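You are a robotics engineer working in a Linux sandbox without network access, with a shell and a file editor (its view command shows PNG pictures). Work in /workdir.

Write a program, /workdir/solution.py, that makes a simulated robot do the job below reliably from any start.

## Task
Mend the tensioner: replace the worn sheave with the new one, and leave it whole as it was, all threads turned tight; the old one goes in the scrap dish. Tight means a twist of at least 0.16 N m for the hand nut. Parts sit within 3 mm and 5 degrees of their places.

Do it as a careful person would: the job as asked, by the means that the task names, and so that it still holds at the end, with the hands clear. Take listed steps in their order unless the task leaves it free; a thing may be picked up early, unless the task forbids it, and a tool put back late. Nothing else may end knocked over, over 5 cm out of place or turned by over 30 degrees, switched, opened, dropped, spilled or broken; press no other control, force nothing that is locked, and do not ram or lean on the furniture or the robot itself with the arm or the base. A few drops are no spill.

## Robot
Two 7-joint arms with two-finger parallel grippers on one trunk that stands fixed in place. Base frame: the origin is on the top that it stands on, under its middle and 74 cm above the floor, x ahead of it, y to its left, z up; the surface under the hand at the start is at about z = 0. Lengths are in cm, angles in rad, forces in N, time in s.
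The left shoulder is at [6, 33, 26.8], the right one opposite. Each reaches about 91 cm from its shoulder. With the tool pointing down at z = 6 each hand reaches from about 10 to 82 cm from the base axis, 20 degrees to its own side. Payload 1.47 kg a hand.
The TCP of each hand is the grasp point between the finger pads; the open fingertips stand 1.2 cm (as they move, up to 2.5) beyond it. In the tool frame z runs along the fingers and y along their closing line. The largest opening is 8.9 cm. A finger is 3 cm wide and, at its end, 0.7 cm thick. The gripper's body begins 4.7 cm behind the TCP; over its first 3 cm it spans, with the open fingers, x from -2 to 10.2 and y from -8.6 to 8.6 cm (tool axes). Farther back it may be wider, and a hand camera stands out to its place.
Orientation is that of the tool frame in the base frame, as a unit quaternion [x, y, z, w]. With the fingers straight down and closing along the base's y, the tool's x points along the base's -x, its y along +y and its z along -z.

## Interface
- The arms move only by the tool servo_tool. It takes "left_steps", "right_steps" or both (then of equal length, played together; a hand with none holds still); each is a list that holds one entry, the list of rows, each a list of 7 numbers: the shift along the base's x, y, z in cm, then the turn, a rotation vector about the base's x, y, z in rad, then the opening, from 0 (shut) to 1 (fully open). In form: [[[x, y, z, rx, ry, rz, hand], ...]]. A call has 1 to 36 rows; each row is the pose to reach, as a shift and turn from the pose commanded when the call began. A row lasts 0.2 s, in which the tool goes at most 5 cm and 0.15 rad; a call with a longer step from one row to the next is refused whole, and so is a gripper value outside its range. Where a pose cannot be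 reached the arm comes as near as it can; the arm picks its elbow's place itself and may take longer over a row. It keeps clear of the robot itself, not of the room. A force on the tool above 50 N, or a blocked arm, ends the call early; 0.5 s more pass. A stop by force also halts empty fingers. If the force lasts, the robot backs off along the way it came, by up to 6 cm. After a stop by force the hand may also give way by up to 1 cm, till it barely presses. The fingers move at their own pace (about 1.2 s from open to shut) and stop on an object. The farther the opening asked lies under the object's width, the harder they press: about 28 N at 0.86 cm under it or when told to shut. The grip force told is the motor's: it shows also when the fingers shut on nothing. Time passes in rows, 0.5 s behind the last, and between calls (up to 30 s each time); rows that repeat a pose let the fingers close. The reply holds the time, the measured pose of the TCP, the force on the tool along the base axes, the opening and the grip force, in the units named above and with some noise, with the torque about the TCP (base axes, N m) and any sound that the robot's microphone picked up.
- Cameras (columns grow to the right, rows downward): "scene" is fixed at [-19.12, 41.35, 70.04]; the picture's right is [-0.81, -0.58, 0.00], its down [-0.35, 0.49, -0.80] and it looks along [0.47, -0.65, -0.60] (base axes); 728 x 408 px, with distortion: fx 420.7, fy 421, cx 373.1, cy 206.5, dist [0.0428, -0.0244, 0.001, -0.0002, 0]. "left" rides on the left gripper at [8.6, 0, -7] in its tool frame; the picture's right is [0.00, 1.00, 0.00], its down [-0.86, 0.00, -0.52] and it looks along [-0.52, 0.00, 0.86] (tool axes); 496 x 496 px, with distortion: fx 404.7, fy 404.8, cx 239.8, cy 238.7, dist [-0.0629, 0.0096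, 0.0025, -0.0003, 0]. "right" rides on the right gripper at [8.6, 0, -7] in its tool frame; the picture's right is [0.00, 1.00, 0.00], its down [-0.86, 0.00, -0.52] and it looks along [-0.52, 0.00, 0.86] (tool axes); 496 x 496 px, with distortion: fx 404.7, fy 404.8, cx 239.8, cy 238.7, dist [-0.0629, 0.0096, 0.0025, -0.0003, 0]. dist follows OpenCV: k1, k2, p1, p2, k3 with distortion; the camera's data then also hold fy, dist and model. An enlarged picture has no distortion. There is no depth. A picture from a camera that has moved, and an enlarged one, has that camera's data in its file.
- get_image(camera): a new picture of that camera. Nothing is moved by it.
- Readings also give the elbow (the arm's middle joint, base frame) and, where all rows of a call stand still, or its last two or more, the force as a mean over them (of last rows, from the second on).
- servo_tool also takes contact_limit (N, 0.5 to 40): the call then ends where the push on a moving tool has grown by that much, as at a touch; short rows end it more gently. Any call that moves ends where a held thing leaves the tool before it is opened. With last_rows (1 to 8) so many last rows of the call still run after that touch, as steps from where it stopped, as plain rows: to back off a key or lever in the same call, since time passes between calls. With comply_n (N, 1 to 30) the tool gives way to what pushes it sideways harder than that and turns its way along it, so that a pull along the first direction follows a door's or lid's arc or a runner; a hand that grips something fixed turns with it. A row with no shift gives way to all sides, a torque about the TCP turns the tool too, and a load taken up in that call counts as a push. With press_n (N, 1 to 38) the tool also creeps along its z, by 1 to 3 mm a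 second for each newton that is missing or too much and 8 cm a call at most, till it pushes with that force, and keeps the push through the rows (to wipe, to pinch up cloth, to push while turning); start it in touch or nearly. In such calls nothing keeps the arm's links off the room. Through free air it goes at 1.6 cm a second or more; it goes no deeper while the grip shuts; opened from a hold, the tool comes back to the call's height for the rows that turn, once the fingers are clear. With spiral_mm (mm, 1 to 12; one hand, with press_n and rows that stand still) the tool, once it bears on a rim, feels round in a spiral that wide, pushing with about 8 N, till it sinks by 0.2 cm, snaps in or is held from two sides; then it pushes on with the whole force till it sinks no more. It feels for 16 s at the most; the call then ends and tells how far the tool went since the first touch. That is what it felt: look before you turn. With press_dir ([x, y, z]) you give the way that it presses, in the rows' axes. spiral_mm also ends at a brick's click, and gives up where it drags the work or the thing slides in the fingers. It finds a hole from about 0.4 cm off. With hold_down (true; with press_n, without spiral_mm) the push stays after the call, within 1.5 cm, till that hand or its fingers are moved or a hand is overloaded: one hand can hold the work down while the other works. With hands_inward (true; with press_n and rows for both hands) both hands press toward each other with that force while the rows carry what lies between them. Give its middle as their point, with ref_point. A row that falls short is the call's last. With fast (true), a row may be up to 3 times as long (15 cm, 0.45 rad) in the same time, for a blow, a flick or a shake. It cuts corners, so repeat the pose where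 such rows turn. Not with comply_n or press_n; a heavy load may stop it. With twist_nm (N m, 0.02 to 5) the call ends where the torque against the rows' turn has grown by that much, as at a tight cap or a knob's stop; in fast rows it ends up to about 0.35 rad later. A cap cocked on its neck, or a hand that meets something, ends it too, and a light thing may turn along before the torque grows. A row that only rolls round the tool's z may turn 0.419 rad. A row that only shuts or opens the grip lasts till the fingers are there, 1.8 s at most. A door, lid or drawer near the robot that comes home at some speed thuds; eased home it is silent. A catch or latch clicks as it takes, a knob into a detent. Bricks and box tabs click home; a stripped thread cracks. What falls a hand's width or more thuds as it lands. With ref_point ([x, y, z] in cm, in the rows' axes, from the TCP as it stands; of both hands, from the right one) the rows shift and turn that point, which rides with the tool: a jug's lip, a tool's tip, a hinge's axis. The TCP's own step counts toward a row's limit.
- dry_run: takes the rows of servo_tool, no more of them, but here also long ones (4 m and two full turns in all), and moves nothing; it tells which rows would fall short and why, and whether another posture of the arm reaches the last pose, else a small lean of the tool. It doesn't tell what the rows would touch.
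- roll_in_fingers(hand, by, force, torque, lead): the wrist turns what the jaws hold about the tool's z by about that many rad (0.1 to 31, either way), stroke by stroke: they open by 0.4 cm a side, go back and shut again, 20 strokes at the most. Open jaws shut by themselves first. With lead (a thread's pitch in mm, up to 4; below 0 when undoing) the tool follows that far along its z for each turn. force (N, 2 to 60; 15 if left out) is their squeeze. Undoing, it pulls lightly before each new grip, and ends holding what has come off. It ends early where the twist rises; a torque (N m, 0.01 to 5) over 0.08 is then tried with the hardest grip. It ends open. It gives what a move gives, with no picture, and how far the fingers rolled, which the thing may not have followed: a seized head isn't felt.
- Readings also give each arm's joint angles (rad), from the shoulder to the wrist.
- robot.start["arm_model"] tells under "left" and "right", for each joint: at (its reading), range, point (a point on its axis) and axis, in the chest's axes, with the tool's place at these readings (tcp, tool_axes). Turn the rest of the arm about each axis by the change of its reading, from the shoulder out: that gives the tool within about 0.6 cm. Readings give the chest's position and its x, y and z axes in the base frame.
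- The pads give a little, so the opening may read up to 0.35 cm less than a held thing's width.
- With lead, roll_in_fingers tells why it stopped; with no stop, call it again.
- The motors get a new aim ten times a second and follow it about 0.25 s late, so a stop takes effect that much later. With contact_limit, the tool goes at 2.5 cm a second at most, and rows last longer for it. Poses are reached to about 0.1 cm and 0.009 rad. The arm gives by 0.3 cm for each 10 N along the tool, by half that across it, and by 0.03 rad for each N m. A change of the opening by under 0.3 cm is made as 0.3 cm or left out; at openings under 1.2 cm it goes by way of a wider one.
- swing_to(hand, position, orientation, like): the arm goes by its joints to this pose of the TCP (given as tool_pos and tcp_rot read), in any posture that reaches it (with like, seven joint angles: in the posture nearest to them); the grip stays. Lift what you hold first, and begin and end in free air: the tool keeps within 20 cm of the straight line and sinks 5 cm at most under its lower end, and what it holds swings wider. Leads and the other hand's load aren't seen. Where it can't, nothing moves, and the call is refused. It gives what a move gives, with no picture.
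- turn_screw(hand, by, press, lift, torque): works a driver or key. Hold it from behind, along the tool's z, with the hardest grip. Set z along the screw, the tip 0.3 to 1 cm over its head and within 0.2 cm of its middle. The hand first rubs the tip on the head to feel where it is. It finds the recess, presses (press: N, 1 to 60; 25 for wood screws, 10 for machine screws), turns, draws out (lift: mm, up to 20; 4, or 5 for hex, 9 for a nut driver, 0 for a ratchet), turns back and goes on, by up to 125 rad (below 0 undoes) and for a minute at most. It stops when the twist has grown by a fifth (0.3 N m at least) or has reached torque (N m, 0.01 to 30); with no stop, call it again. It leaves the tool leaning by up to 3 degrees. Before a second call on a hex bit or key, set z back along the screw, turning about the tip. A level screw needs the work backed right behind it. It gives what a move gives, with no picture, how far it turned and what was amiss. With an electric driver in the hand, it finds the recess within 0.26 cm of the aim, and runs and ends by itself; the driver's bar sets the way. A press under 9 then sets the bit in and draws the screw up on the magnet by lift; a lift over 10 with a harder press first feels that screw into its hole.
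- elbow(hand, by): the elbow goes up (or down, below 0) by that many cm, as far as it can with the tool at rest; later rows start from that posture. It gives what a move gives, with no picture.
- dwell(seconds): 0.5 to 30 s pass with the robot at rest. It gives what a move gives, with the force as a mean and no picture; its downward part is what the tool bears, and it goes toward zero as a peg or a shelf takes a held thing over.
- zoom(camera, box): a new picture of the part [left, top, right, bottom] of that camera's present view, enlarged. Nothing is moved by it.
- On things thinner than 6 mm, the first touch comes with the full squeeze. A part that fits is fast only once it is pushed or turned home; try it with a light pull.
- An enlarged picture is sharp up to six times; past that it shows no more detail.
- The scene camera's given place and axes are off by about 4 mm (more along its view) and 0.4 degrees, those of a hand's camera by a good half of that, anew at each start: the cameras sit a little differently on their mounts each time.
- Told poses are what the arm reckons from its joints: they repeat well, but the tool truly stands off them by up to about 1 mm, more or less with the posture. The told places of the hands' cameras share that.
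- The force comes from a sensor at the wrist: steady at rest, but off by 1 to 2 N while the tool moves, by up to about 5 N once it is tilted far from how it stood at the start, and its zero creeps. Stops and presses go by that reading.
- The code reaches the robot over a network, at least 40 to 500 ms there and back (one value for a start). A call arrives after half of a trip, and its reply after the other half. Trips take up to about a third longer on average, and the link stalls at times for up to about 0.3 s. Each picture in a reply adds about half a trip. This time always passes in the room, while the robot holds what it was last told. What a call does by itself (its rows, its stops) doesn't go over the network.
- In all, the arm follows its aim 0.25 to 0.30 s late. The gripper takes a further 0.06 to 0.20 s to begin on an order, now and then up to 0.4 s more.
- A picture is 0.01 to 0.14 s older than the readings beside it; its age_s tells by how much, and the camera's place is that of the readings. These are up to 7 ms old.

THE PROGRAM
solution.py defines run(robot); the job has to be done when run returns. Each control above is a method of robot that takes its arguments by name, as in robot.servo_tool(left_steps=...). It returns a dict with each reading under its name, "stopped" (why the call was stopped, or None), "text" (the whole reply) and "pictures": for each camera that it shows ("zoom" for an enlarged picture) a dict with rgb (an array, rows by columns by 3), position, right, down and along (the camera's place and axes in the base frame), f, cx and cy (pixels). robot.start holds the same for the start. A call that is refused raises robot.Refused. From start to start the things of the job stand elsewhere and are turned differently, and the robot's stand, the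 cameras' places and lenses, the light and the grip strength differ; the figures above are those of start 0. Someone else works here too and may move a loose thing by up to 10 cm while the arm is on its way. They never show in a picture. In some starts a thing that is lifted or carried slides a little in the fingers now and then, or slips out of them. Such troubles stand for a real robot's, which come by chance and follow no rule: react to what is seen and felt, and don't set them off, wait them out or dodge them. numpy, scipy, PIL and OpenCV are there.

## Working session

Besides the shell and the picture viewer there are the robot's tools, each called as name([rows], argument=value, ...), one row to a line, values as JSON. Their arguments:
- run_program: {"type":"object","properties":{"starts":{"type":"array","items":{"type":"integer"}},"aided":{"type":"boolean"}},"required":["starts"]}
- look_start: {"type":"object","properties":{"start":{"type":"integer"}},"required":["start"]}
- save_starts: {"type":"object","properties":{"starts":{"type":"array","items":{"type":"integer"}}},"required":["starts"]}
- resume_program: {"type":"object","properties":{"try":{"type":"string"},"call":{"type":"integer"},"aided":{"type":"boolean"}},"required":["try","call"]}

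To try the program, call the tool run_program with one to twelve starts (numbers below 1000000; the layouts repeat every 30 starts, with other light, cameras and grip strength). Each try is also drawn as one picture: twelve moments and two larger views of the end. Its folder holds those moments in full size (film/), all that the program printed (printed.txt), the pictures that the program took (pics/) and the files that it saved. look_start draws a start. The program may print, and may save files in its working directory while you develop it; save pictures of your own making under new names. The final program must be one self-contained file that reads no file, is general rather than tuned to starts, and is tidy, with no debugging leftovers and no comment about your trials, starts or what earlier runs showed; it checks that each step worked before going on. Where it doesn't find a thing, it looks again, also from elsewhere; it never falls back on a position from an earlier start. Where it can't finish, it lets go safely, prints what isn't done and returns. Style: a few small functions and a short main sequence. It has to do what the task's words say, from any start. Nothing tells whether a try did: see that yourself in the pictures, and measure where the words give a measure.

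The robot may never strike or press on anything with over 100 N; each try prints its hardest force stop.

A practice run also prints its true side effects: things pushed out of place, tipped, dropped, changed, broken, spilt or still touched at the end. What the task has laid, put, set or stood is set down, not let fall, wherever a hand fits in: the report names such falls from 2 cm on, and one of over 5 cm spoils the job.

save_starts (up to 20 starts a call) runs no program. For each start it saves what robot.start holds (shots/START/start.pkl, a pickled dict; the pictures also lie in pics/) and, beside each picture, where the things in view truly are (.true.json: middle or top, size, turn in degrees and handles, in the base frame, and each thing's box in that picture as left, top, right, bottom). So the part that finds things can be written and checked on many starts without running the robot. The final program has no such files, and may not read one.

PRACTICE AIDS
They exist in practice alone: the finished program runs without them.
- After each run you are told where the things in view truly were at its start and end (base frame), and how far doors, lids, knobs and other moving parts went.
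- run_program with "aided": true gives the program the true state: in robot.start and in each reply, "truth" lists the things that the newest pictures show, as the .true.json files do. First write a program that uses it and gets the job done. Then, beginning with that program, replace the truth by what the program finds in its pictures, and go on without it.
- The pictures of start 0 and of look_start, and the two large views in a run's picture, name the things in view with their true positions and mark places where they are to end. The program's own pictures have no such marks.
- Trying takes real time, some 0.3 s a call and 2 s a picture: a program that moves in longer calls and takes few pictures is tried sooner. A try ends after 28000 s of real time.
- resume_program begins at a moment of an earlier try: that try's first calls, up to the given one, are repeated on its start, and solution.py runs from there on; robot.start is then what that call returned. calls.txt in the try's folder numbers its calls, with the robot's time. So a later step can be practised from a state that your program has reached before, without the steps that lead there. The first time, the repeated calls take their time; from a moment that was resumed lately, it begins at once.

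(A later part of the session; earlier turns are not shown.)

```bash
cd /workdir && for d in runs/031_start*; do echo "=== $d"; grep -E "INJECT|TRUTH|STUCK|DONE|RETRY" $d/log.txt | cut -c1-170 | head -24; done
```

```text
=== runs/031_start1
[99 167s 335r] DONE cap
[156 310s 695r] DONE nut
[171 347s 787r] DONE link
[180 372s 850r] INJECT sheave at 6.08 outward z 16.78 top 10.3
   TRUTH new sheave [24.3, 25.9, 0.9] tilt 0 yaw 75.0 dist 41.0
   TRUTH line sheave [34.2, -2.8, 0.9] tilt 180 yaw 34.0 dist 13.7
[184 379s 865r] RETRY the sheave slipped out of the fingers [31.09 -8.65 17.87]
[237 474s 1049r] RETRY the fingers missed the sheave [34.04 -2.72  4.56]
[289 565s 1222r] RETRY the fingers missed the sheave [34.11 -2.75  4.8 ]
[340 665s 1401r] RETRY the sheave isn't lying flat where it was seen [39.54  5.33 -0.08]
[391 759s 1551r] RETRY the fingers missed the sheave [34.17 -2.65  4.65]
[443 855s 1705r] RETRY the fingers missed the sheave [34.14 -2.67  4.77]
[492 954s 1877r] RETRY the sheave isn't lying flat where it was seen [39.5   5.35 -0.06]
[543 1049s 2035r] RETRY the fingers missed the sheave [34.12 -2.65  4.57]
[595 1144s 2201r] RETRY the fingers missed the sheave [34.18 -2.76  4.71]
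[644 1243s 2377r] RETRY the sheave isn't lying flat where it was seen [39.54  5.41 -0.04]
[644 1243s 2377r] STUCK the sheave can't be brought to its place
   TRUTH new sheave [24.3, 25.9, 0.9] tilt 0 yaw 75.0 dist 41.0
   TRUTH line sheave [34.2, -2.8, 0.9] tilt 180 yaw 33.0 dist 13.7
[657 1273s 2441r] INJECT spacer at 11.92 outward z 30.36 top 9.4
   TRUTH brass spacer [41.9, -25.2, 0.5] tilt 180 yaw 22.0 dist 17.3
[661 1280s 2456r] RETRY the spacer slipped out of the fingers [38.01 -4.99 30.52]
[738 1435s 2787r] DONE spacer
=== runs/031_start10
[109 142s 294r] DONE cap
[171 278s 651r] DONE nut
[189 313s 746r] DONE link
[198 337s 800r] INJECT sheave at 8.32 outward z 6.26 top 10.3
   TRUTH line sheave [32.8, -6.6, 0.9] tilt 180 yaw 54.0 dist 14.1
[202 342s 811r] RETRY the sheave slipped out of the fingers [33.3  -8.09  7.36]
[259 424s 977r] RETRY the fingers missed the sheave [32.86 -6.38  4.55]
[315 505s 1136r] RETRY the fingers missed the sheave [32.97 -6.46  4.8 ]
[366 584s 1299r] RETRY the sheave isn't lying flat where it was seen [35.41  0.53 -0.1 ]
[417 664s 1437r] RETRY the sheave isn't lying flat where it was seen [32.52 -6.    0.3 ]
[473 748s 1575r] RETRY the fingers missed the sheave [37.85 -2.98  4.71]
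[527 828s 1712r] RETRY the fingers missed the sheave [37.94 -3.05  4.69]
[578 905s 1858r] RETRY the sheave isn't lying flat where it was seen [37.48 -3.48  1.73]
[631 986s 1993r] RETRY the fingers missed the sheave [37.89 -2.95  4.79]
[685 1067s 2137r] RETRY the fingers missed the sheave [37.92 -2.93  4.78]
[685 1067s 2137r] STUCK the sheave can't be brought to its place
   TRUTH line sheave [37.8, -3.1, 0.9] tilt 180 yaw 56.0 dist 19.4
[695 1087s 2182r] INJECT spacer at 9.5 outward z 3.2 top 9.4
   TRUTH brass spacer [26.6, -10.9, 0.5] tilt 0 yaw -87.0 dist 9.2
[699 1092s 2193r] RETRY the spacer slipped out of the fingers [25.48 -7.59  3.37]
[765 1195s 2386r] DONE spacer
[776 1225s 2447r] INJECT sheave at 7.99 outward z 28.09 top 7.6
   TRUTH line sheave [41.3, -33.3, 3.5] tilt 38 yaw -22.0 dist 18.7
   TRUTH line sheave [37.8, -3.1, 0.9] tilt 180 yaw 56.0 dist 19.4
=== runs/031_start13
[102 124s 264r] DONE cap
[158 240s 564r] DONE nut
[174 274s 647r] DONE link
[184 297s 703r] INJECT sheave at 10.35 outward z 10.77 top 10.3
   TRUTH new sheave [36.0, 19.6, 0.9] tilt 0 yaw 6.0 dist 30.7
   TRUTH line sheave [36.7, -1.2, 1.8] tilt 12 yaw -67.0 dist 12.4
[188 302s 715r] RETRY the sheave slipped out of the fingers [36.82 -1.15 11.94]
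[241 377s 862r] RETRY the sheave isn't lying flat where it was seen [27.81  4.35 -0.04]
[293 452s 1020r] RETRY the sheave isn't lying flat where it was seen [28.81  3.74 -0.01]
[345 528s 1170r] RETRY the sheave isn't lying flat where it was seen [27.09  5.01 -0.02]
[397 603s 1321r] RETRY the sheave isn't lying flat where it was seen [28.02  4.41 -0.02]
[472 713s 1519r] DONE sheave
[478 724s 1545r] INJECT sheave at 2.4 inward z 16.75 top 10.3
   TRUTH new sheave [36.0, 19.6, 0.9] tilt 0 yaw 6.0 dist 30.7
   TRUTH line sheave [30.9, -1.8, 1.0] tilt 178 yaw -143.0 dist 8.7
[482 730s 1553r] RETRY the sheave slipped out of the fingers [28.07 -9.98 17.84]
[493 743s 1576r] RETRY the sheave isn't on the axle [28.01 -9.99 13.83]
[544 808s 1694r] RETRY the fingers missed the sheave [30.92 -1.68  4.63]
[594 873s 1813r] RETRY the fingers missed the sheave [31.03 -1.55  4.82]
[644 947s 1940r] RETRY the sheave isn't lying flat where it was seen [25.81  5.79 -0.02]
[695 1013s 2060r] RETRY the fingers missed the sheave [31.14 -1.46  4.62]
[745 1078s 2176r] RETRY the fingers missed the sheave [31.17 -1.31  4.88]
[794 1151s 2311r] RETRY the sheave isn't lying flat where it was seen [25.56  5.88  0.01]
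[845 1217s 2437r] RETRY the fingers missed the sheave [29.72  0.7   4.71]
=== runs/031_start19
[101 135s 285r] DONE cap
[160 266s 616r] DONE nut
[174 294s 691r] DONE link
[182 312s 734r] INJECT sheave at 5.41 outward z 16.77 top 10.3
   TRUTH new sheave [70.6, 12.7, 0.9] tilt 0 yaw -60.0 dist 18.9
   TRUTH line sheave [52.3, 14.3, 0.9] tilt 180 yaw -140.0 dist 12.6
[186 317s 747r] RETRY the sheave slipped out of the fingers [54.45  7.56 17.9 ]
[238 394s 900r] RETRY the fingers missed the sheave [52.12 14.34  4.58]
[291 470s 1057r] RETRY the fingers missed the sheave [52.36 14.42  4.73]
[344 555s 1234r] RETRY the sheave isn't lying flat where it was seen [42.33 13.75 -0.1 ]
[396 636s 1379r] RETRY the sheave isn't lying flat where it was seen [50.94 14.06  0.34]
[446 712s 1505r] RETRY the fingers missed the sheave [49.29 20.86  4.79]
[496 786s 1633r] RETRY the fingers missed the sheave [49.16 20.93  4.76]
[546 868s 1785r] RETRY the sheave isn't lying flat where it was seen [46.56 25.46  1.35]
[625 1006s 2051r] DONE sheave
[631 1016s 2072r] INJECT sheave at 6.57 inward z 16.84 top 10.3
   TRUTH new sheave [70.6, 12.7, 0.9] tilt 0 yaw -60.0 dist 18.9
   TRUTH line sheave [45.5, 5.6, 1.1] tilt 173 yaw 45.0 dist 10.2
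[635 1021s 2084r] RETRY the sheave slipped out of the fingers [55.07  2.04 17.87]
[646 1037s 2111r] RETRY the sheave isn't on the axle [54.98  2.   13.73]
[698 1111s 2247r] RETRY the fingers missed the sheave [45.29  5.85  5.03]
[749 1186s 2383r] RETRY the fingers missed the sheave [45.44  5.71  5.22]
[799 1268s 2537r] RETRY the sheave isn't lying flat where it was seen [40.87 11.73  1.88]
[849 1342s 2693r] RETRY the fingers missed the sheave [41.22 10.75  4.67]
=== runs/031_start23
[108 140s 291r] DONE cap
[158 252s 597r] RETRY the nut slipped out of the fingers [28.32  5.62  3.68]
[213 324s 751r] RETRY the fingers missed the nut [27.68  5.09  4.54]
[282 432s 984r] DONE nut
[302 472s 1088r] DONE link
[312 498s 1149r] INJECT sheave at 7.7 outward z 15.29 top 10.3
   TRUTH new sheave [28.7, 7.9, 0.9] tilt 0 yaw 13.0 dist 18.7
   TRUTH line sheave [36.9, -19.5, 0.9] tilt 0 yaw 124.0 dist 16.9
[316 503s 1160r] RETRY the sheave slipped out of the fingers [ 31.59 -15.66  16.38]
[382 604s 1374r] DONE sheave
[390 623s 1417r] INJECT sheave at 7.14 inward z 16.81 top 10.3
   TRUTH new sheave [28.7, 7.9, 0.9] tilt 0 yaw 13.0 dist 18.7
   TRUTH line sheave [30.2, -15.3, 2.0] tilt 1 yaw 124.0 dist 9.0
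[394 628s 1426r] RETRY the sheave slipped out of the fingers [ 25.16 -11.29  17.85]
[406 644s 1456r] RETRY the sheave isn't on the axle [22.94 -9.99 13.84]
[464 730s 1598r] RETRY the sheave isn't lying flat where it was seen [ 31.37 -22.03  -0.09]
[519 814s 1758r] RETRY the sheave isn't lying flat where it was seen [ 31.51 -25.39  -0.09]
[572 896s 1912r] RETRY the sheave isn't lying flat where it was seen [ 31.55 -25.24  -0.09]
[627 980s 2067r] RETRY the sheave isn't lying flat where it was seen [ 31.52 -25.25  -0.09]
[681 1064s 2224r] RETRY the sheave isn't lying flat where it was seen [ 31.46 -24.92  -0.09]
[735 1146s 2379r] RETRY the sheave isn't lying flat where it was seen [ 31.52 -25.28  -0.08]
[788 1227s 2535r] RETRY the sheave isn't lying flat where it was seen [ 31.5  -24.86  -0.1 ]
[843 1309s 2716r] RETRY the sheave isn't lying flat where it was seen [ 31.23 -22.53  -0.1 ]
[843 1309s 2716r] STUCK the sheave can't be brought to its place
=== runs/031_start3
[99 135s 290r] DONE cap
[162 274s 646r] DONE nut
[179 307s 735r] DONE link
[187 328s 786r] INJECT sheave at 5.67 outward z 12.35 top 10.3
   TRUTH new sheave [10.1, 6.2, 0.9] tilt 0 yaw 148.0 dist 37.3
   TRUTH line sheave [71.9, -26.8, 0.9] tilt 0 yaw 117.0 dist 35.2
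[191 333s 799r] RETRY the sheave slipped out of the fingers [ 41.91 -28.48  13.41]
[250 430s 990r] DONE sheave
[255 439s 1013r] INJECT sheave at 3.3 inward z 16.81 top 10.3
   TRUTH new sheave [10.1, 6.2, 0.9] tilt 0 yaw 148.0 dist 37.3
   TRUTH line sheave [49.7, -21.4, 1.0] tilt 178 yaw 11.0 dist 12.4
[259 445s 1026r] RETRY the sheave slipped out of the fingers [ 37.53 -19.25  17.89]
[270 460s 1055r] RETRY the sheave isn't on the axle [ 37.47 -19.16  13.83]
[331 550s 1239r] RETRY the fingers missed the sheave [ 49.71 -21.71   4.67]
[387 634s 1386r] RETRY the fingers missed the sheave [ 49.64 -21.52   4.79]
[437 716s 1524r] RETRY the sheave isn't lying flat where it was seen [ 59.27 -23.68  -0.11]
[489 795s 1658r] RETRY the fingers missed the sheave [ 49.63 -21.41   4.6 ]
[545 879s 1809r] RETRY the fingers missed the sheave [ 49.74 -21.5    4.81]
[597 967s 1955r] RETRY the sheave isn't lying flat where it was seen [ 59.22 -23.6   -0.09]
[651 1049s 2102r] RETRY the fingers missed the sheave [ 49.84 -21.38   4.64]
[707 1133s 2254r] RETRY the fingers missed the sheave [ 49.76 -21.47   4.8 ]
[707 1133s 2254r] STUCK the sheave can't be brought to its place
   TRUTH new sheave [10.1, 6.2, 0.9] tilt 0 yaw 148.0 dist 37.3
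   TRUTH line sheave [49.8, -21.3, 1.0] tilt 178 yaw 6.0 dist 12.5
=== runs/031_start5
[102 149s 304r] DONE cap
[162 288s 653r] DONE nut
[175 316s 734r] RETRY the link slipped out of the fingers [48.88 10.06  9.42]
[251 455s 1030r] DONE link
[258 473s 1077r] INJECT sheave at 7.36 outward z 16.77 top 10.3
[262 480s 1089r] RETRY the sheave slipped out of the fingers [46.72  5.2  17.85]
[315 560s 1253r] RETRY the fingers missed the sheave [44.68  4.91  4.69]
[370 649s 1405r] RETRY the fingers missed the sheave [44.63  4.96  4.88]
[420 737s 1548r] RETRY the sheave isn't lying flat where it was seen [41.45 14.69  0.03]
[471 818s 1682r] RETRY the fingers missed the sheave [44.79  5.04  4.73]
[524 900s 1828r] RETRY the fingers missed the sheave [44.9   4.88  4.88]
[574 980s 1958r] RETRY the sheave isn't lying flat where it was seen [43.85  4.91  1.84]
[624 1059s 2098r] RETRY the fingers missed the sheave [44.59  4.93  4.69]
[675 1141s 2240r] RETRY the fingers missed the sheave [44.55  4.84  4.9 ]
[725 1226s 2395r] RETRY the sheave isn't lying flat where it was seen [41.93 13.19  0.04]
[777 1310s 2543r] RETRY the fingers missed the sheave [44.78  5.27  4.71]
[828 1390s 2707r] RETRY the fingers missed the sheave [44.76  5.24  4.89]
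[828 1390s 2707r] STUCK the sheave can't be brought to its place
=== runs/031_start8
[109 142s 295r] DONE cap
[170 277s 660r] DONE nut
[186 309s 737r] DONE link
[194 327s 784r] INJECT sheave at 10.56 outward z 3.3 top 10.3
   TRUTH new sheave [16.3, 0.4, 0.9] tilt 0 yaw 99.0 dist 16.8
   TRUTH line sheave [25.2, -4.5, 1.4] tilt 7 yaw -100.0 dist 10.7
[198 332s 797r] RETRY the sheave slipped out of the fingers [28.81 -2.47  4.43]
[255 412s 955r] RETRY the fingers missed the sheave [25.19 -4.39  4.41]
[321 511s 1161r] DONE sheave
[326 521s 1183r] INJECT sheave at 8.85 inward z 16.8 top 10.3
   TRUTH new sheave [16.3, 0.4, 0.9] tilt 0 yaw 99.0 dist 16.8
   TRUTH line sheave [27.7, -1.8, 0.9] tilt 0 yaw 138.0 dist 14.0
[330 526s 1196r] RETRY the sheave slipped out of the fingers [ 23.04 -14.95  17.86]
[341 540s 1232r] RETRY the sheave isn't on the axle [ 22.99 -14.95  13.81]
[405 631s 1402r] DONE sheave
[411 643s 1436r] INJECT sheave at 4.55 outward z 12.32 top 10.3
   TRUTH new sheave [16.1, 0.4, 0.9] tilt 0 yaw 99.0 dist 16.9
   TRUTH line sheave [21.4, -0.8, 1.5] tilt 161 yaw 104.0 dist 14.3
[415 648s 1446r] RETRY the sheave slipped out of the fingers [29.65 -6.88 13.21]
[472 723s 1569r] RETRY the fingers missed the sheave [21.74 -0.84  5.68]
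[527 800s 1708r] RETRY the fingers missed the sheave [22.16 -0.63  4.78]
[578 873s 1842r] RETRY the sheave isn't lying flat where it was seen [22.97 -0.81  1.72]
[629 945s 1965r] RETRY the fingers missed the sheave [22.18 -0.66  4.8 ]
[691 1033s 2118r] RETRY the fingers missed the sheave [22.24 -0.71  4.8 ]
```

```bash
cd /workdir && sed -n '/INJECT/,$p' runs/031_start1/log.txt | cut -c1-200 | head -60; ls runs/031_start1/pics | tail -60 | tr '\n' ' '
```

```text
[180 372s 850r] INJECT sheave at 6.08 outward z 16.78 top 10.3
   TRUTH new sheave [24.3, 25.9, 0.9] tilt 0 yaw 75.0 dist 41.0
   TRUTH line sheave [34.2, -2.8, 0.9] tilt 180 yaw 34.0 dist 13.7
[184 379s 865r] RETRY the sheave slipped out of the fingers [31.09 -8.65 17.87]
[187 384s 874r] travel left [30.   1.5 42.5] 0.0 0.0 [22 24 26 28 30 32 34 36 38 40 42] [ 0.96 -0.15  0.25  2.28 -0.71  0.82  1.51]
[226 444s 988r] find sheave 0.0 [34.  -2.5  0. ] 0.5
[226 444s 988r] suits left [34.  -2.5  0. ] 0.62 0.98
[226 444s 988r] approach [-1.05 -2.   -0.4  -3.23  0.6   0.    0.54  0.8   0.62 -0.01  0.8   0.9 ]
[226 444s 988r] travel left [34.  -2.5  9.5] 0.8 0.62 [42 38 33 30 30 29 29 29] [ 1.01 -0.2  -0.08  1.6  -0.01  1.73  0.02]
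[232 464s 1026r] measure sheave [34.12 -2.75  0.03  0.  ] 0.67 off [ 0.12 -0.25  0.03]
[234 466s 1032r] measure sheave [34.12 -2.76  0.06  0.  ] 0.67 off [ 0.12 -0.26  0.06]
[235 470s 1039r] grasp [-0.05  0.01  0.64] [-0.2  0.3  3. ] stopped in row 13 (left hand): the force on the tool changed by as muc
[235 470s 1039r] shut 4.08 [-0.05  0.01  0.64] [-0.2  0.3  3. ]
[237 474s 1049r] RETRY the fingers missed the sheave [34.04 -2.72  4.56]
[238 476s 1053r] travel left [30.   1.5 42.5] 0.0 0.0 [29 29 29 29 30 32 37 42] [ 0.67  0.1   0.37  2.49 -1.32  0.54  2.09]
[276 536s 1170r] find sheave 0.0 [33.5 -2.5  0. ] 0.55
[276 536s 1170r] suits left [33.5 -2.5  0. ] 0.68 0.86
[276 536s 1170r] approach [-2.65 -1.8  -0.4  -3.42 -1.8   0.   -0.51  1.4   0.62 -1.27 -0.6   0.9 ]
[276 536s 1170r] travel left [33.5 -2.5  9.5] 1.4 0.62 [43 40 37 34 32 29 26 23 21 18 18 18 18] [ 0.99 -0.2  -0.06  1.61 -0.01  1.73  0.01]
[283 553s 1197r] measure sheave [34.12 -2.77  0.05  0.  ] 0.68 off [ 0.62 -0.27  0.05]
[285 559s 1206r] felt [34.12 -2.77  1.63] [-0.2 -0.3  0.9]
[286 560s 1211r] grasp [-0.01 -0.01 -0.03] [-0.4 -0.3  0.4] None
[287 562s 1215r] shut 2.16 [ 0.01 -0.02  0.06] [-0.5 -0.5  0.3]
[289 565s 1222r] RETRY the fingers missed the sheave [34.11 -2.75  4.8 ]
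[290 566s 1225r] travel left [30.   1.5 42.5] 0.0 0.0 [29 29 29 29 29 24 27 29 30 33 36 39 42] [ 0.96  0.24  0.21  2.24 -0.88  0.94  2.28]
[330 629s 1340r] find sheave 0.0 [33.5 -2.5  0. ] 0.56
[330 629s 1340r] suits left [33.5 -2.5  0. ] 0.68 0.86
[330 629s 1340r] approach [-3.91  2.2  -0.4  -3.47  0.2   0.   -1.02 -0.4   0.62 -1.27 -0.6   0.9 ]
[330 629s 1340r] travel left [33.5 -2.5  9.5] -0.4 0.62 [43 36 35 33 29 29] [ 0.98 -0.2  -0.05  1.61 -0.01  1.73  0.01]
[336 648s 1371r] measure sheave [34.12 -2.75 -0.01  0.  ] 0.69 off [ 0.62 -0.25 -0.01]
[339 658s 1386r] drag from [33.47 -2.46  1.7 ] [-0.3  0.1  0.4]
[340 665s 1401r] drag to [39.54  5.33 -0.08] [-2.  -2.1  3.4]
[340 665s 1401r] RETRY the sheave isn't lying flat where it was seen [39.54  5.33 -0.08]
[341 667s 1403r] travel left [30.   1.5 42.5] 0.0 0.0 [29 29 29 29 29 29 32 33 33 34 36 39 42] [ 2.44 -0.64 -1.86  2.69  0.62 -0.21 -1.57]
[379 728s 1505r] find sheave 0.0 [34.5 -2.5  0. ] 0.52
[379 728s 1505r] suits left [34.5 -2.5  0. ] 0.4 0.53
[379 728s 1505r] approach [-1.21 -2.   -0.4  -3.23  0.6   0.    0.2   1.    0.62  0.16  0.8   0.9 ]
[379 728s 1505r] travel left [34.5 -2.5  9.5] 1.0 0.62 [43 39 35 32 28 29 31 29 29 29] [ 0.94 -0.19 -0.02  1.6   0.    1.73  0.01]
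[386 749s 1536r] measure sheave [34.13 -2.76  0.2   0.  ] 0.73 off [-0.37 -0.26  0.2 ]
[388 751s 1539r] measure sheave [34.13 -2.77  0.16  0.  ] 0.74 off [-0.37 -0.27  0.16]
[389 756s 1545r] grasp [ 0.05 -0.01  0.57] [-1.  -0.2  1.4] stopped in row 14 (left hand): the force on the tool changed by as muc
[389 756s 1545r] shut 4.89 [ 0.05 -0.01  0.57] [-1.  -0.2  1.4]
[391 759s 1551r] RETRY the fingers missed the sheave [34.17 -2.65  4.65]
[392 761s 1553r] travel left [30.   1.5 42.5] 0.0 0.0 [29 29 29 24 22 26 30 34 38 42] [ 0.79  0.14  0.3   2.42 -1.14  0.67  2.14]
[431 824s 1658r] find sheave 0.0 [33.5 -2.5  0. ] 0.56
[431 824s 1658r] suits left [33.5 -2.5  0. ] 0.68 0.86
[431 824s 1658r] approach [-3.91  2.2  -0.4  -3.35  0.4   0.   -0.54  0.4   0.62 -1.27 -0.6   0.9 ]
[431 824s 1658r] travel left [33.5 -2.5  9.5] 0.4 0.62 [42 36 32 33 29 29] [ 0.9  -0.2   0.01  1.61  0.    1.73  0.  ]
[437 842s 1685r] measure sheave [34.11 -2.71  0.02  0.  ] 0.67 off [ 0.61 -0.21  0.02]
[439 848s 1693r] felt [34.11 -2.67  1.62] [-0.7  0.1  1. ]
[440 850s 1695r] grasp [-0.01  0.01 -0.04] [-0.6 -0.2  0.4] None
[441 852s 1699r] shut 2.19 [-0.02  0.02  0.04] [-0.7  0.5  2.1]
[443 855s 1705r] RETRY the fingers missed the sheave [34.14 -2.67  4.77]
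[444 857s 1708r] travel left [30.   1.5 42.5] 0.0 0.0 [29 29 31 34 35 42] [ 0.07  0.09  0.79  2.53 -1.75  0.25  2.  ]
[482 917s 1815r] find sheave 0.0 [33.5 -2.5  0. ] 0.56
[482 917s 1815r] suits left [33.5 -2.5  0. ] 0.68 0.86
[482 917s 1815r] approach [-3.91  2.2  -0.4  -3.75  1.6   0.   -1.02 -0.4   0.62 -1.27 -0.6   0.9 ]
[482 917s 1815r] travel left [33.5 -2.5  9.5] -0.4 0.62 [43 36 35 33 29 29] [ 0.9  -0.19  0.02  1.6  -0.    1.74 -0.01]
[488 936s 1846r] measure sheave [34.12 -2.71  0.06  0.  ] 0.69 off [ 0.62 -0.21  0.06]
[491 946s 1863r] drag from [33.47 -2.5   1.72] [-0.6  0.   1.1]
623_zoom.json 623_zoom.png 626_zoom.json 626_zoom.png 629_zoom.json 629_zoom.png 632_zoom.json 632_zoom.png 635_zoom.json 635_zoom.png 648_zoom.json 648_zoom.png 666_zoom.json 666_zoom.png 669_zoom.json 669_zoom.png 672_zoom.json 672_zoom.png 676_zoom.json 676_zoom.png 679_zoom.json 679_zoom.png 682_zoom.json 682_zoom.png 685_zoom.json 685_zoom.png 688_zoom.json 688_zoom.png 700_zoom.json 700_zoom.png 706_zoom.json 706_zoom.png 707_zoom.json 707_zoom.png 714_zoom.json 714_zoom.png 720_zoom.json 720_zoom.png 721_zoom.json 721_zoom.png 736_zoom.json 736_zoom.png 739_zoom.json 739_zoom.png 743_zoom.json 743_zoom.png 746_zoom.json 746_zoom.png 749_zoom.json 749_zoom.png 752_zoom.json 752_zoom.png 755_zoom.json 755_zoom.png 758_zoom.json 758_zoom.png 773_zoom.json 773_zoom.png 794_zoom.json 794_zoom.png 
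```

View /workdir/runs/031_start1/fits.png

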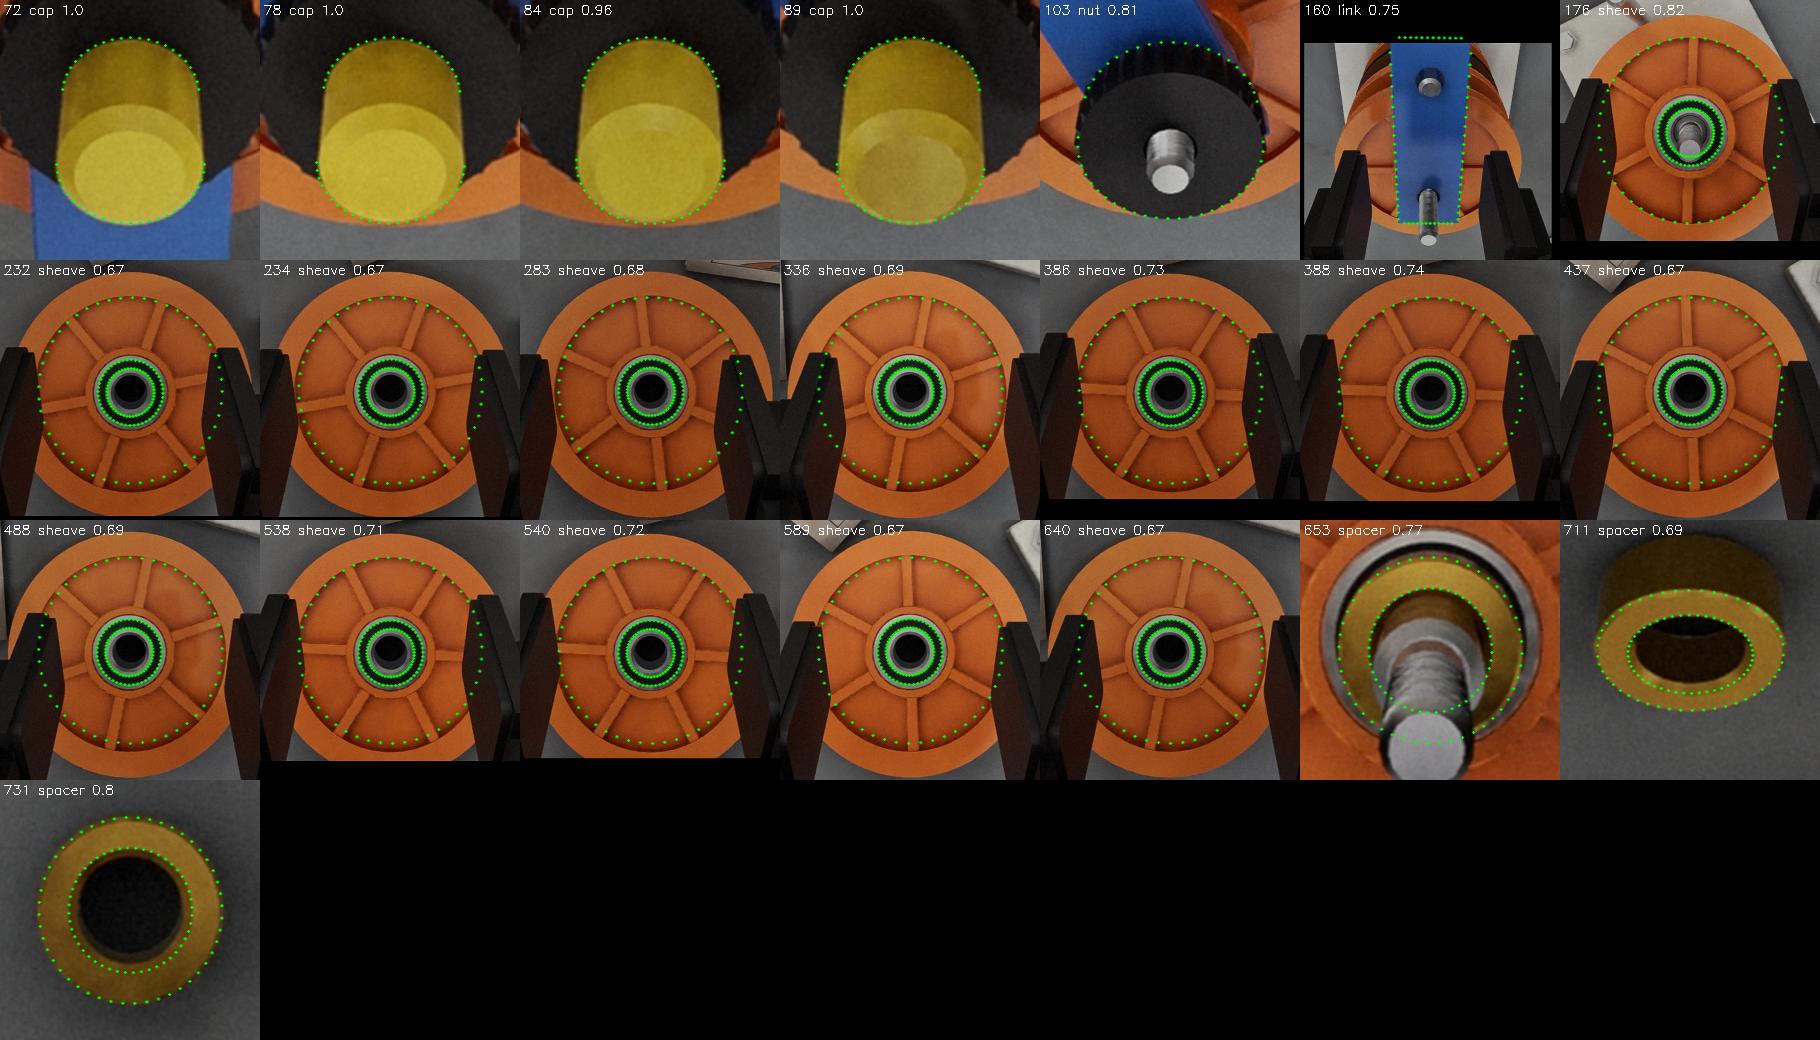

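```bash
cd /workdir && cat tp.py; sed -n 1,200p sim.py | head -150
```

```text
import pickle, cv2, numpy as np
from PIL import Image
def tape(run):
    return pickle.load(open(f'runs/{run}/tape.pkl','rb'))
def pic(t,n,key='zoom'):
    p=dict(t[n]['pictures'][key]); p['rgb']=cv2.imdecode(p['rgb'],1); return p
# kinematic dry run of the whole job with an IK model of the arms and a stubbed camera
import sys,types,pickle,copy,io
import ik
from ik import ARMS,logm
exec(open('solution.py').read())
SHUT={0.4:1.6,2.2:3.4,1.6:2.8,1.0:2.2,2.5:3.4}
class Refused(Exception): pass
DEV=[2]
class Sim:
    Refused=Refused
    def __init__(s,seed=0):
        rng=np.random.default_rng(seed)
        s.q={k:np.array(ik.st['arm_model'][k]['at']) for k in ARMS}; s.w={k:8.9 for k in ARMS}; s.start=s.reply(); s.tr=[]; s.short=0; s.swings=0; s.devs=[]; s.elbows=0; s.hands={}; s.rows=0
    def reply(s,stopped=None,text=''):
        r={'stopped':stopped,'heard':'snap','text':text}
        for k,a in ARMS.items():
            p,R,*_=a.fk(s.q[k]); r.update({k+'_tool_pos':p,k+'_tcp_rot':Rotation.from_matrix(R).as_quat(),k+'_gripper_width':s.w[k],k+'_joint angles':s.q[k].copy(),k+'_contact_force':np.zeros(3),k+'_wrist_torque':np.zeros(3)})
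        return r
    def servo_tool(s,contact_limit=None,**k):
        side='left' if 'left_steps' in k else 'right'; rows=np.array(k[side+'_steps'][0]); a=ARMS[side]; stopped=None
        if np.linalg.norm(np.diff(np.vstack([np.zeros(7),rows])[:,:3],axis=0),axis=1).max()>5: raise Refused('long row')
        o=round(rows[-1,6]*8.9,2); s.w[side]=SHUT.get(o,o); s.rows+=len(rows)
        if contact_limit in(3,6) and rows[-1,2]<-0.8 and len(rows)<36: rows[:,2]=np.maximum(rows[:,2],rows[-1,2]+0.7); stopped='force'
        q=s.q[side]; p0,R0,*_=a.fk(q)
        if contact_limit and len(rows)>6: rows=rows[np.unique(np.r_[np.arange(3,len(rows),4),len(rows)-1])]
        for r in rows:
            p,R=p0+r[:3],Rotation.from_rotvec(r[3:6]).as_matrix()@R0
            q=a.step(q,p,R,its=4); p1,R1,pts,_=a.fk(q)
            if np.linalg.norm(p1-p)>0.3: q=a.step(q,p,R,its=12); p1,R1,pts,_=a.fk(q)
            s.tr.append((side,q,pts,p1,R1,s.hands[side].load if s.hands else None))
            if np.linalg.norm(p1-p)>0.5 or np.linalg.norm(logm(R@R1.T))>0.03: s.short+=1; LOG('SHORT',side,q,p); s.q[side]=q; return s.reply(None,'out of reach')
        s.q[side]=q
        return s.reply(stopped)
    def swing_to(s,hand,position,orientation,like):
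        a=ARMS[hand]; like=np.array(like); s.swings+=1; p,R=np.array(position),Rotation.from_quat(orientation).as_matrix()
        q=a.step(like,p,R,its=30) if abs(like-s.q[hand]).max()>1 else s.q[hand]
        for _ in range(12):
            p0,R0,pts,axs=a.fk(q); n=np.linalg.svd(np.vstack([np.cross(axs,(p0-pts)/100).T,0.3*axs.T]))[2][-1]
            q=a.step(np.clip(q+n*np.clip(0.7*n@(like-q),-.3,.3),*a.rng.T),p,R,its=3)
        q=a.step(q,p,R,its=6)
        P=np.array([a.fk(s.q[hand]+f*(q-s.q[hand]))[0] for f in np.linspace(0,1,9)])
        dev=np.linalg.norm(P-p,axis=1).max(); sink=p[2]-P[:,2].min(); ld=s.hands[hand].load if s.hands else None
        s.devs.append((dev,sink,bool(ld)))
        if dev>DEV[0] and (p[2]<32 or sink>4): BAD.append(f'     SWING {hand} {ld.kind.name if ld else "-"} at {p.round()} dev {dev:.1f} sink {sink:.1f} {s.q[hand].round(1)} -> {q.round(1)}')
        LOG('SWING',hand,s.q[hand],q,dev,sink); s.q[hand]=q
        return s.reply()
    def elbow(s,hand,by):
        a=ARMS[hand]; q=s.q[hand]; p,R,pts,axs=a.fk(q); s.elbows+=1
        for _ in range(60):
            p0,R0,pts,axs=a.fk(q); J=np.vstack([np.cross(axs,(p0-pts)/100).T,0.3*axs.T]); n=np.linalg.svd(J)[2][-1]
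            c=[a.step(np.clip(q+sg*0.1*n,*a.rng.T),p,R) for sg in(-1,1)]; z=[a.fk(x)[2][3,2] for x in c]
            if max(z)<pts[3,2]+0.25: break
            q=c[int(np.argmax(z))]
        LOG('ELBOW',hand,s.q[hand],q); s.q[hand]=q
        return s.reply()
    def roll_in_fingers(s,hand,by,**k):
        s.w[hand]=3.4 if by<0 else 4.2
        return s.reply('torque')
class FakeView:
    excess=np.zeros(3); axes=np.eye(3); rgb=np.ones((4,4,3),np.float32); shown=np.ones((4,4),bool)
    def measure(s,kind,place,yaw,reach): s.z=place[2]; return np.r_[place,wrap(yaw)*(kind is LINK)]
    def round_about(s,image,place,radius):
        return np.ones((48,2)) if image.shape[2]==2 else np.full((48,3),0.9 if abs(place[2]-5.8)<.1 else 1.6)
Hand.look=lambda s,box=None: FakeView()
lie_of_cap=lambda view,place:(place,UP)
def seek(hand,bench,part): part.lost=False
import os; exec(os.environ.get('X',''))
B=pickle.load(open('tmp/benches.pkl','rb'))
_travel=Hand.travel; BAD=[]
def travel(s,bench,point,turn,tilt,**k):
    R=s.robot; i=len(R.tr); a=(s.point.round(),round(s.turn(),1),s.tilt,R.q[s.side].round(1)); ld=s.load.kind.name if s.load else '-'; sh=R.short
    try: _travel(s,bench,point,turn,tilt,**k)
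    finally:
        if len(R.tr)>i:
            Q=np.array([t[1] for t in R.tr[i:]]); P=np.array([t[2] for t in R.tr[i:]])
            fore=P[:,3][:,None]+np.linspace(0,1,5)[:,None]*(P[:,4]-P[:,3])[:,None]
            tall=np.maximum(read(bench.to_tall,fore),fore[...,2]-27); tall[span(fore-P[:,:1])<22]=99
            pole=np.hypot(fore[...,0]-2,fore[...,1]).min()
            why=[f'{n}={v:.1f}' for n,v,b in(('elbow',P[:,3,2].min(),P[:,3,2].min()<30),('tall',tall.min(),tall.min()<6),('pole',pole,pole<8.5),('jmax',abs(Q[:,[0,2,4,6]]).max(),abs(Q[:,[0,2,4,6]]).max()>2.95),('j5',abs(Q[:,4]).max(),abs(Q[:,4]).max()>2.2),('short',R.short-sh,R.short>sh)) if b]
            if why: BAD.append(f'     {s.side[0]} {ld:6s} {a[0]} {a[1]} {a[2]} -> {point.round()} {turn:.1f} {tilt} q {a[3]} -> {Q[-1].round(1)} '+' '.join(why))
Hand.travel=travel
def job(n,seed=0,verbose=False):
    BAD.clear(); _DEV['f']=sys.stdout if verbose else open('/dev/null','w')
    b=Bench.__new__(Bench); b.__dict__.update(copy.deepcopy(B[n])); R=Sim(seed); rng=np.random.default_rng(seed)
    if seed:
        ok=PLACES[(read(b.room,PLACES)>6)&(span(PLACES-b.spare)<12)]; b.spare=ok[rng.integers(len(ok))]; b.axle=b.axle+np.r_[rng.normal(0,.3,2),0]
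    hands=[Hand(R,'left'),Hand(R,'right')]; hands[0].other,hands[1].other=hands[::-1]; R.hands={h.side:h for h in hands}
    for h in hands: h.swing(at_height(h.point,LOOKOUT),0.0)
    out=io.StringIO(); so=sys.stdout; res='ok'
    if not verbose: sys.stdout=out
    try: mend(hands,b)
    except (Stuck,Retry,Refused) as e: res='FAIL '+str(e)
    sys.stdout=so
    Q=np.array([t[1] for t in R.tr]); P=np.array([t[2] for t in R.tr])
    fore=P[:,3][:,None]+np.linspace(0,1,5)[:,None]*(P[:,4]-P[:,3])[:,None]
    tall=np.maximum(read(b.to_tall,fore),fore[...,2]-27); tall[span(fore-P[:,:1])<22]=99
    pole=np.hypot(fore[...,0]-2,fore[...,1])
    low=np.array([t[3][2] for t in R.tr if t[5] is not None])
    flipped=np.mean(abs(Q[:,4])>2.0)
    return dict(n=n,res=res,worker=max(hands,key=lambda h:abs(h.usual_turn)).side[0],turn=round(sum(h.usual_turn for h in hands),2),retry=out.getvalue().count('Trying'),short=R.short,swings=R.swings,elbows=sum(d[2] for d in R.devs),flips=sum(d[0]>1.5 for d in R.devs),dev=max([0.]+[d[0] for d in R.devs]),j1=abs(Q[:,0]).max(),j3=abs(Q[:,2]).max(),j5=abs(Q[:,4]).max(),j6=Q[:,5].min(),j7=abs(Q[:,6]).max(),flip=flipped,elbow=P[:,3,2].min(),tall=tall.min(),pole=pole.min(),high=int((low>23).sum()),rows=R.rows,bad=len(BAD),more=''.join('\n'+x for x in BAD[:int(os.environ.get('N',0))]))
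def show(r): print(' '.join(f'{k} {v:.2f}' if isinstance(v,float) and k not in('elbow','tall','pole') else f'{k} {v:.0f}' if isinstance(v,float) else f'{v}' if k in('n','res','worker','more') else f'{k} {v}' for k,v in r.items()),flush=True)
if __name__=='__main__':
    a=sys.argv[1:]
    if a and a[0]=='v': show(job(int(a[1]),int(a[2]) if a[2:] else 0,True))
    else:
        from multiprocessing import Pool
        with Pool(2) as p:
            rs=p.starmap(job,[(n,int(a[0]) if a else 0) for n in B if not a[1:] or str(n) in a[1:]])
            for r in rs:
                if r['bad'] or r['res']!='ok' or os.environ.get('ALL'): show(r)
            print('TOTAL',{k:sum(r[k] for r in rs) for k in('retry','short','swings','elbows','flips','high','rows','bad')},'fail',sum(r['res']!='ok' for r in rs),'right',[r['n'] for r in rs if r['worker']=='r'])
```

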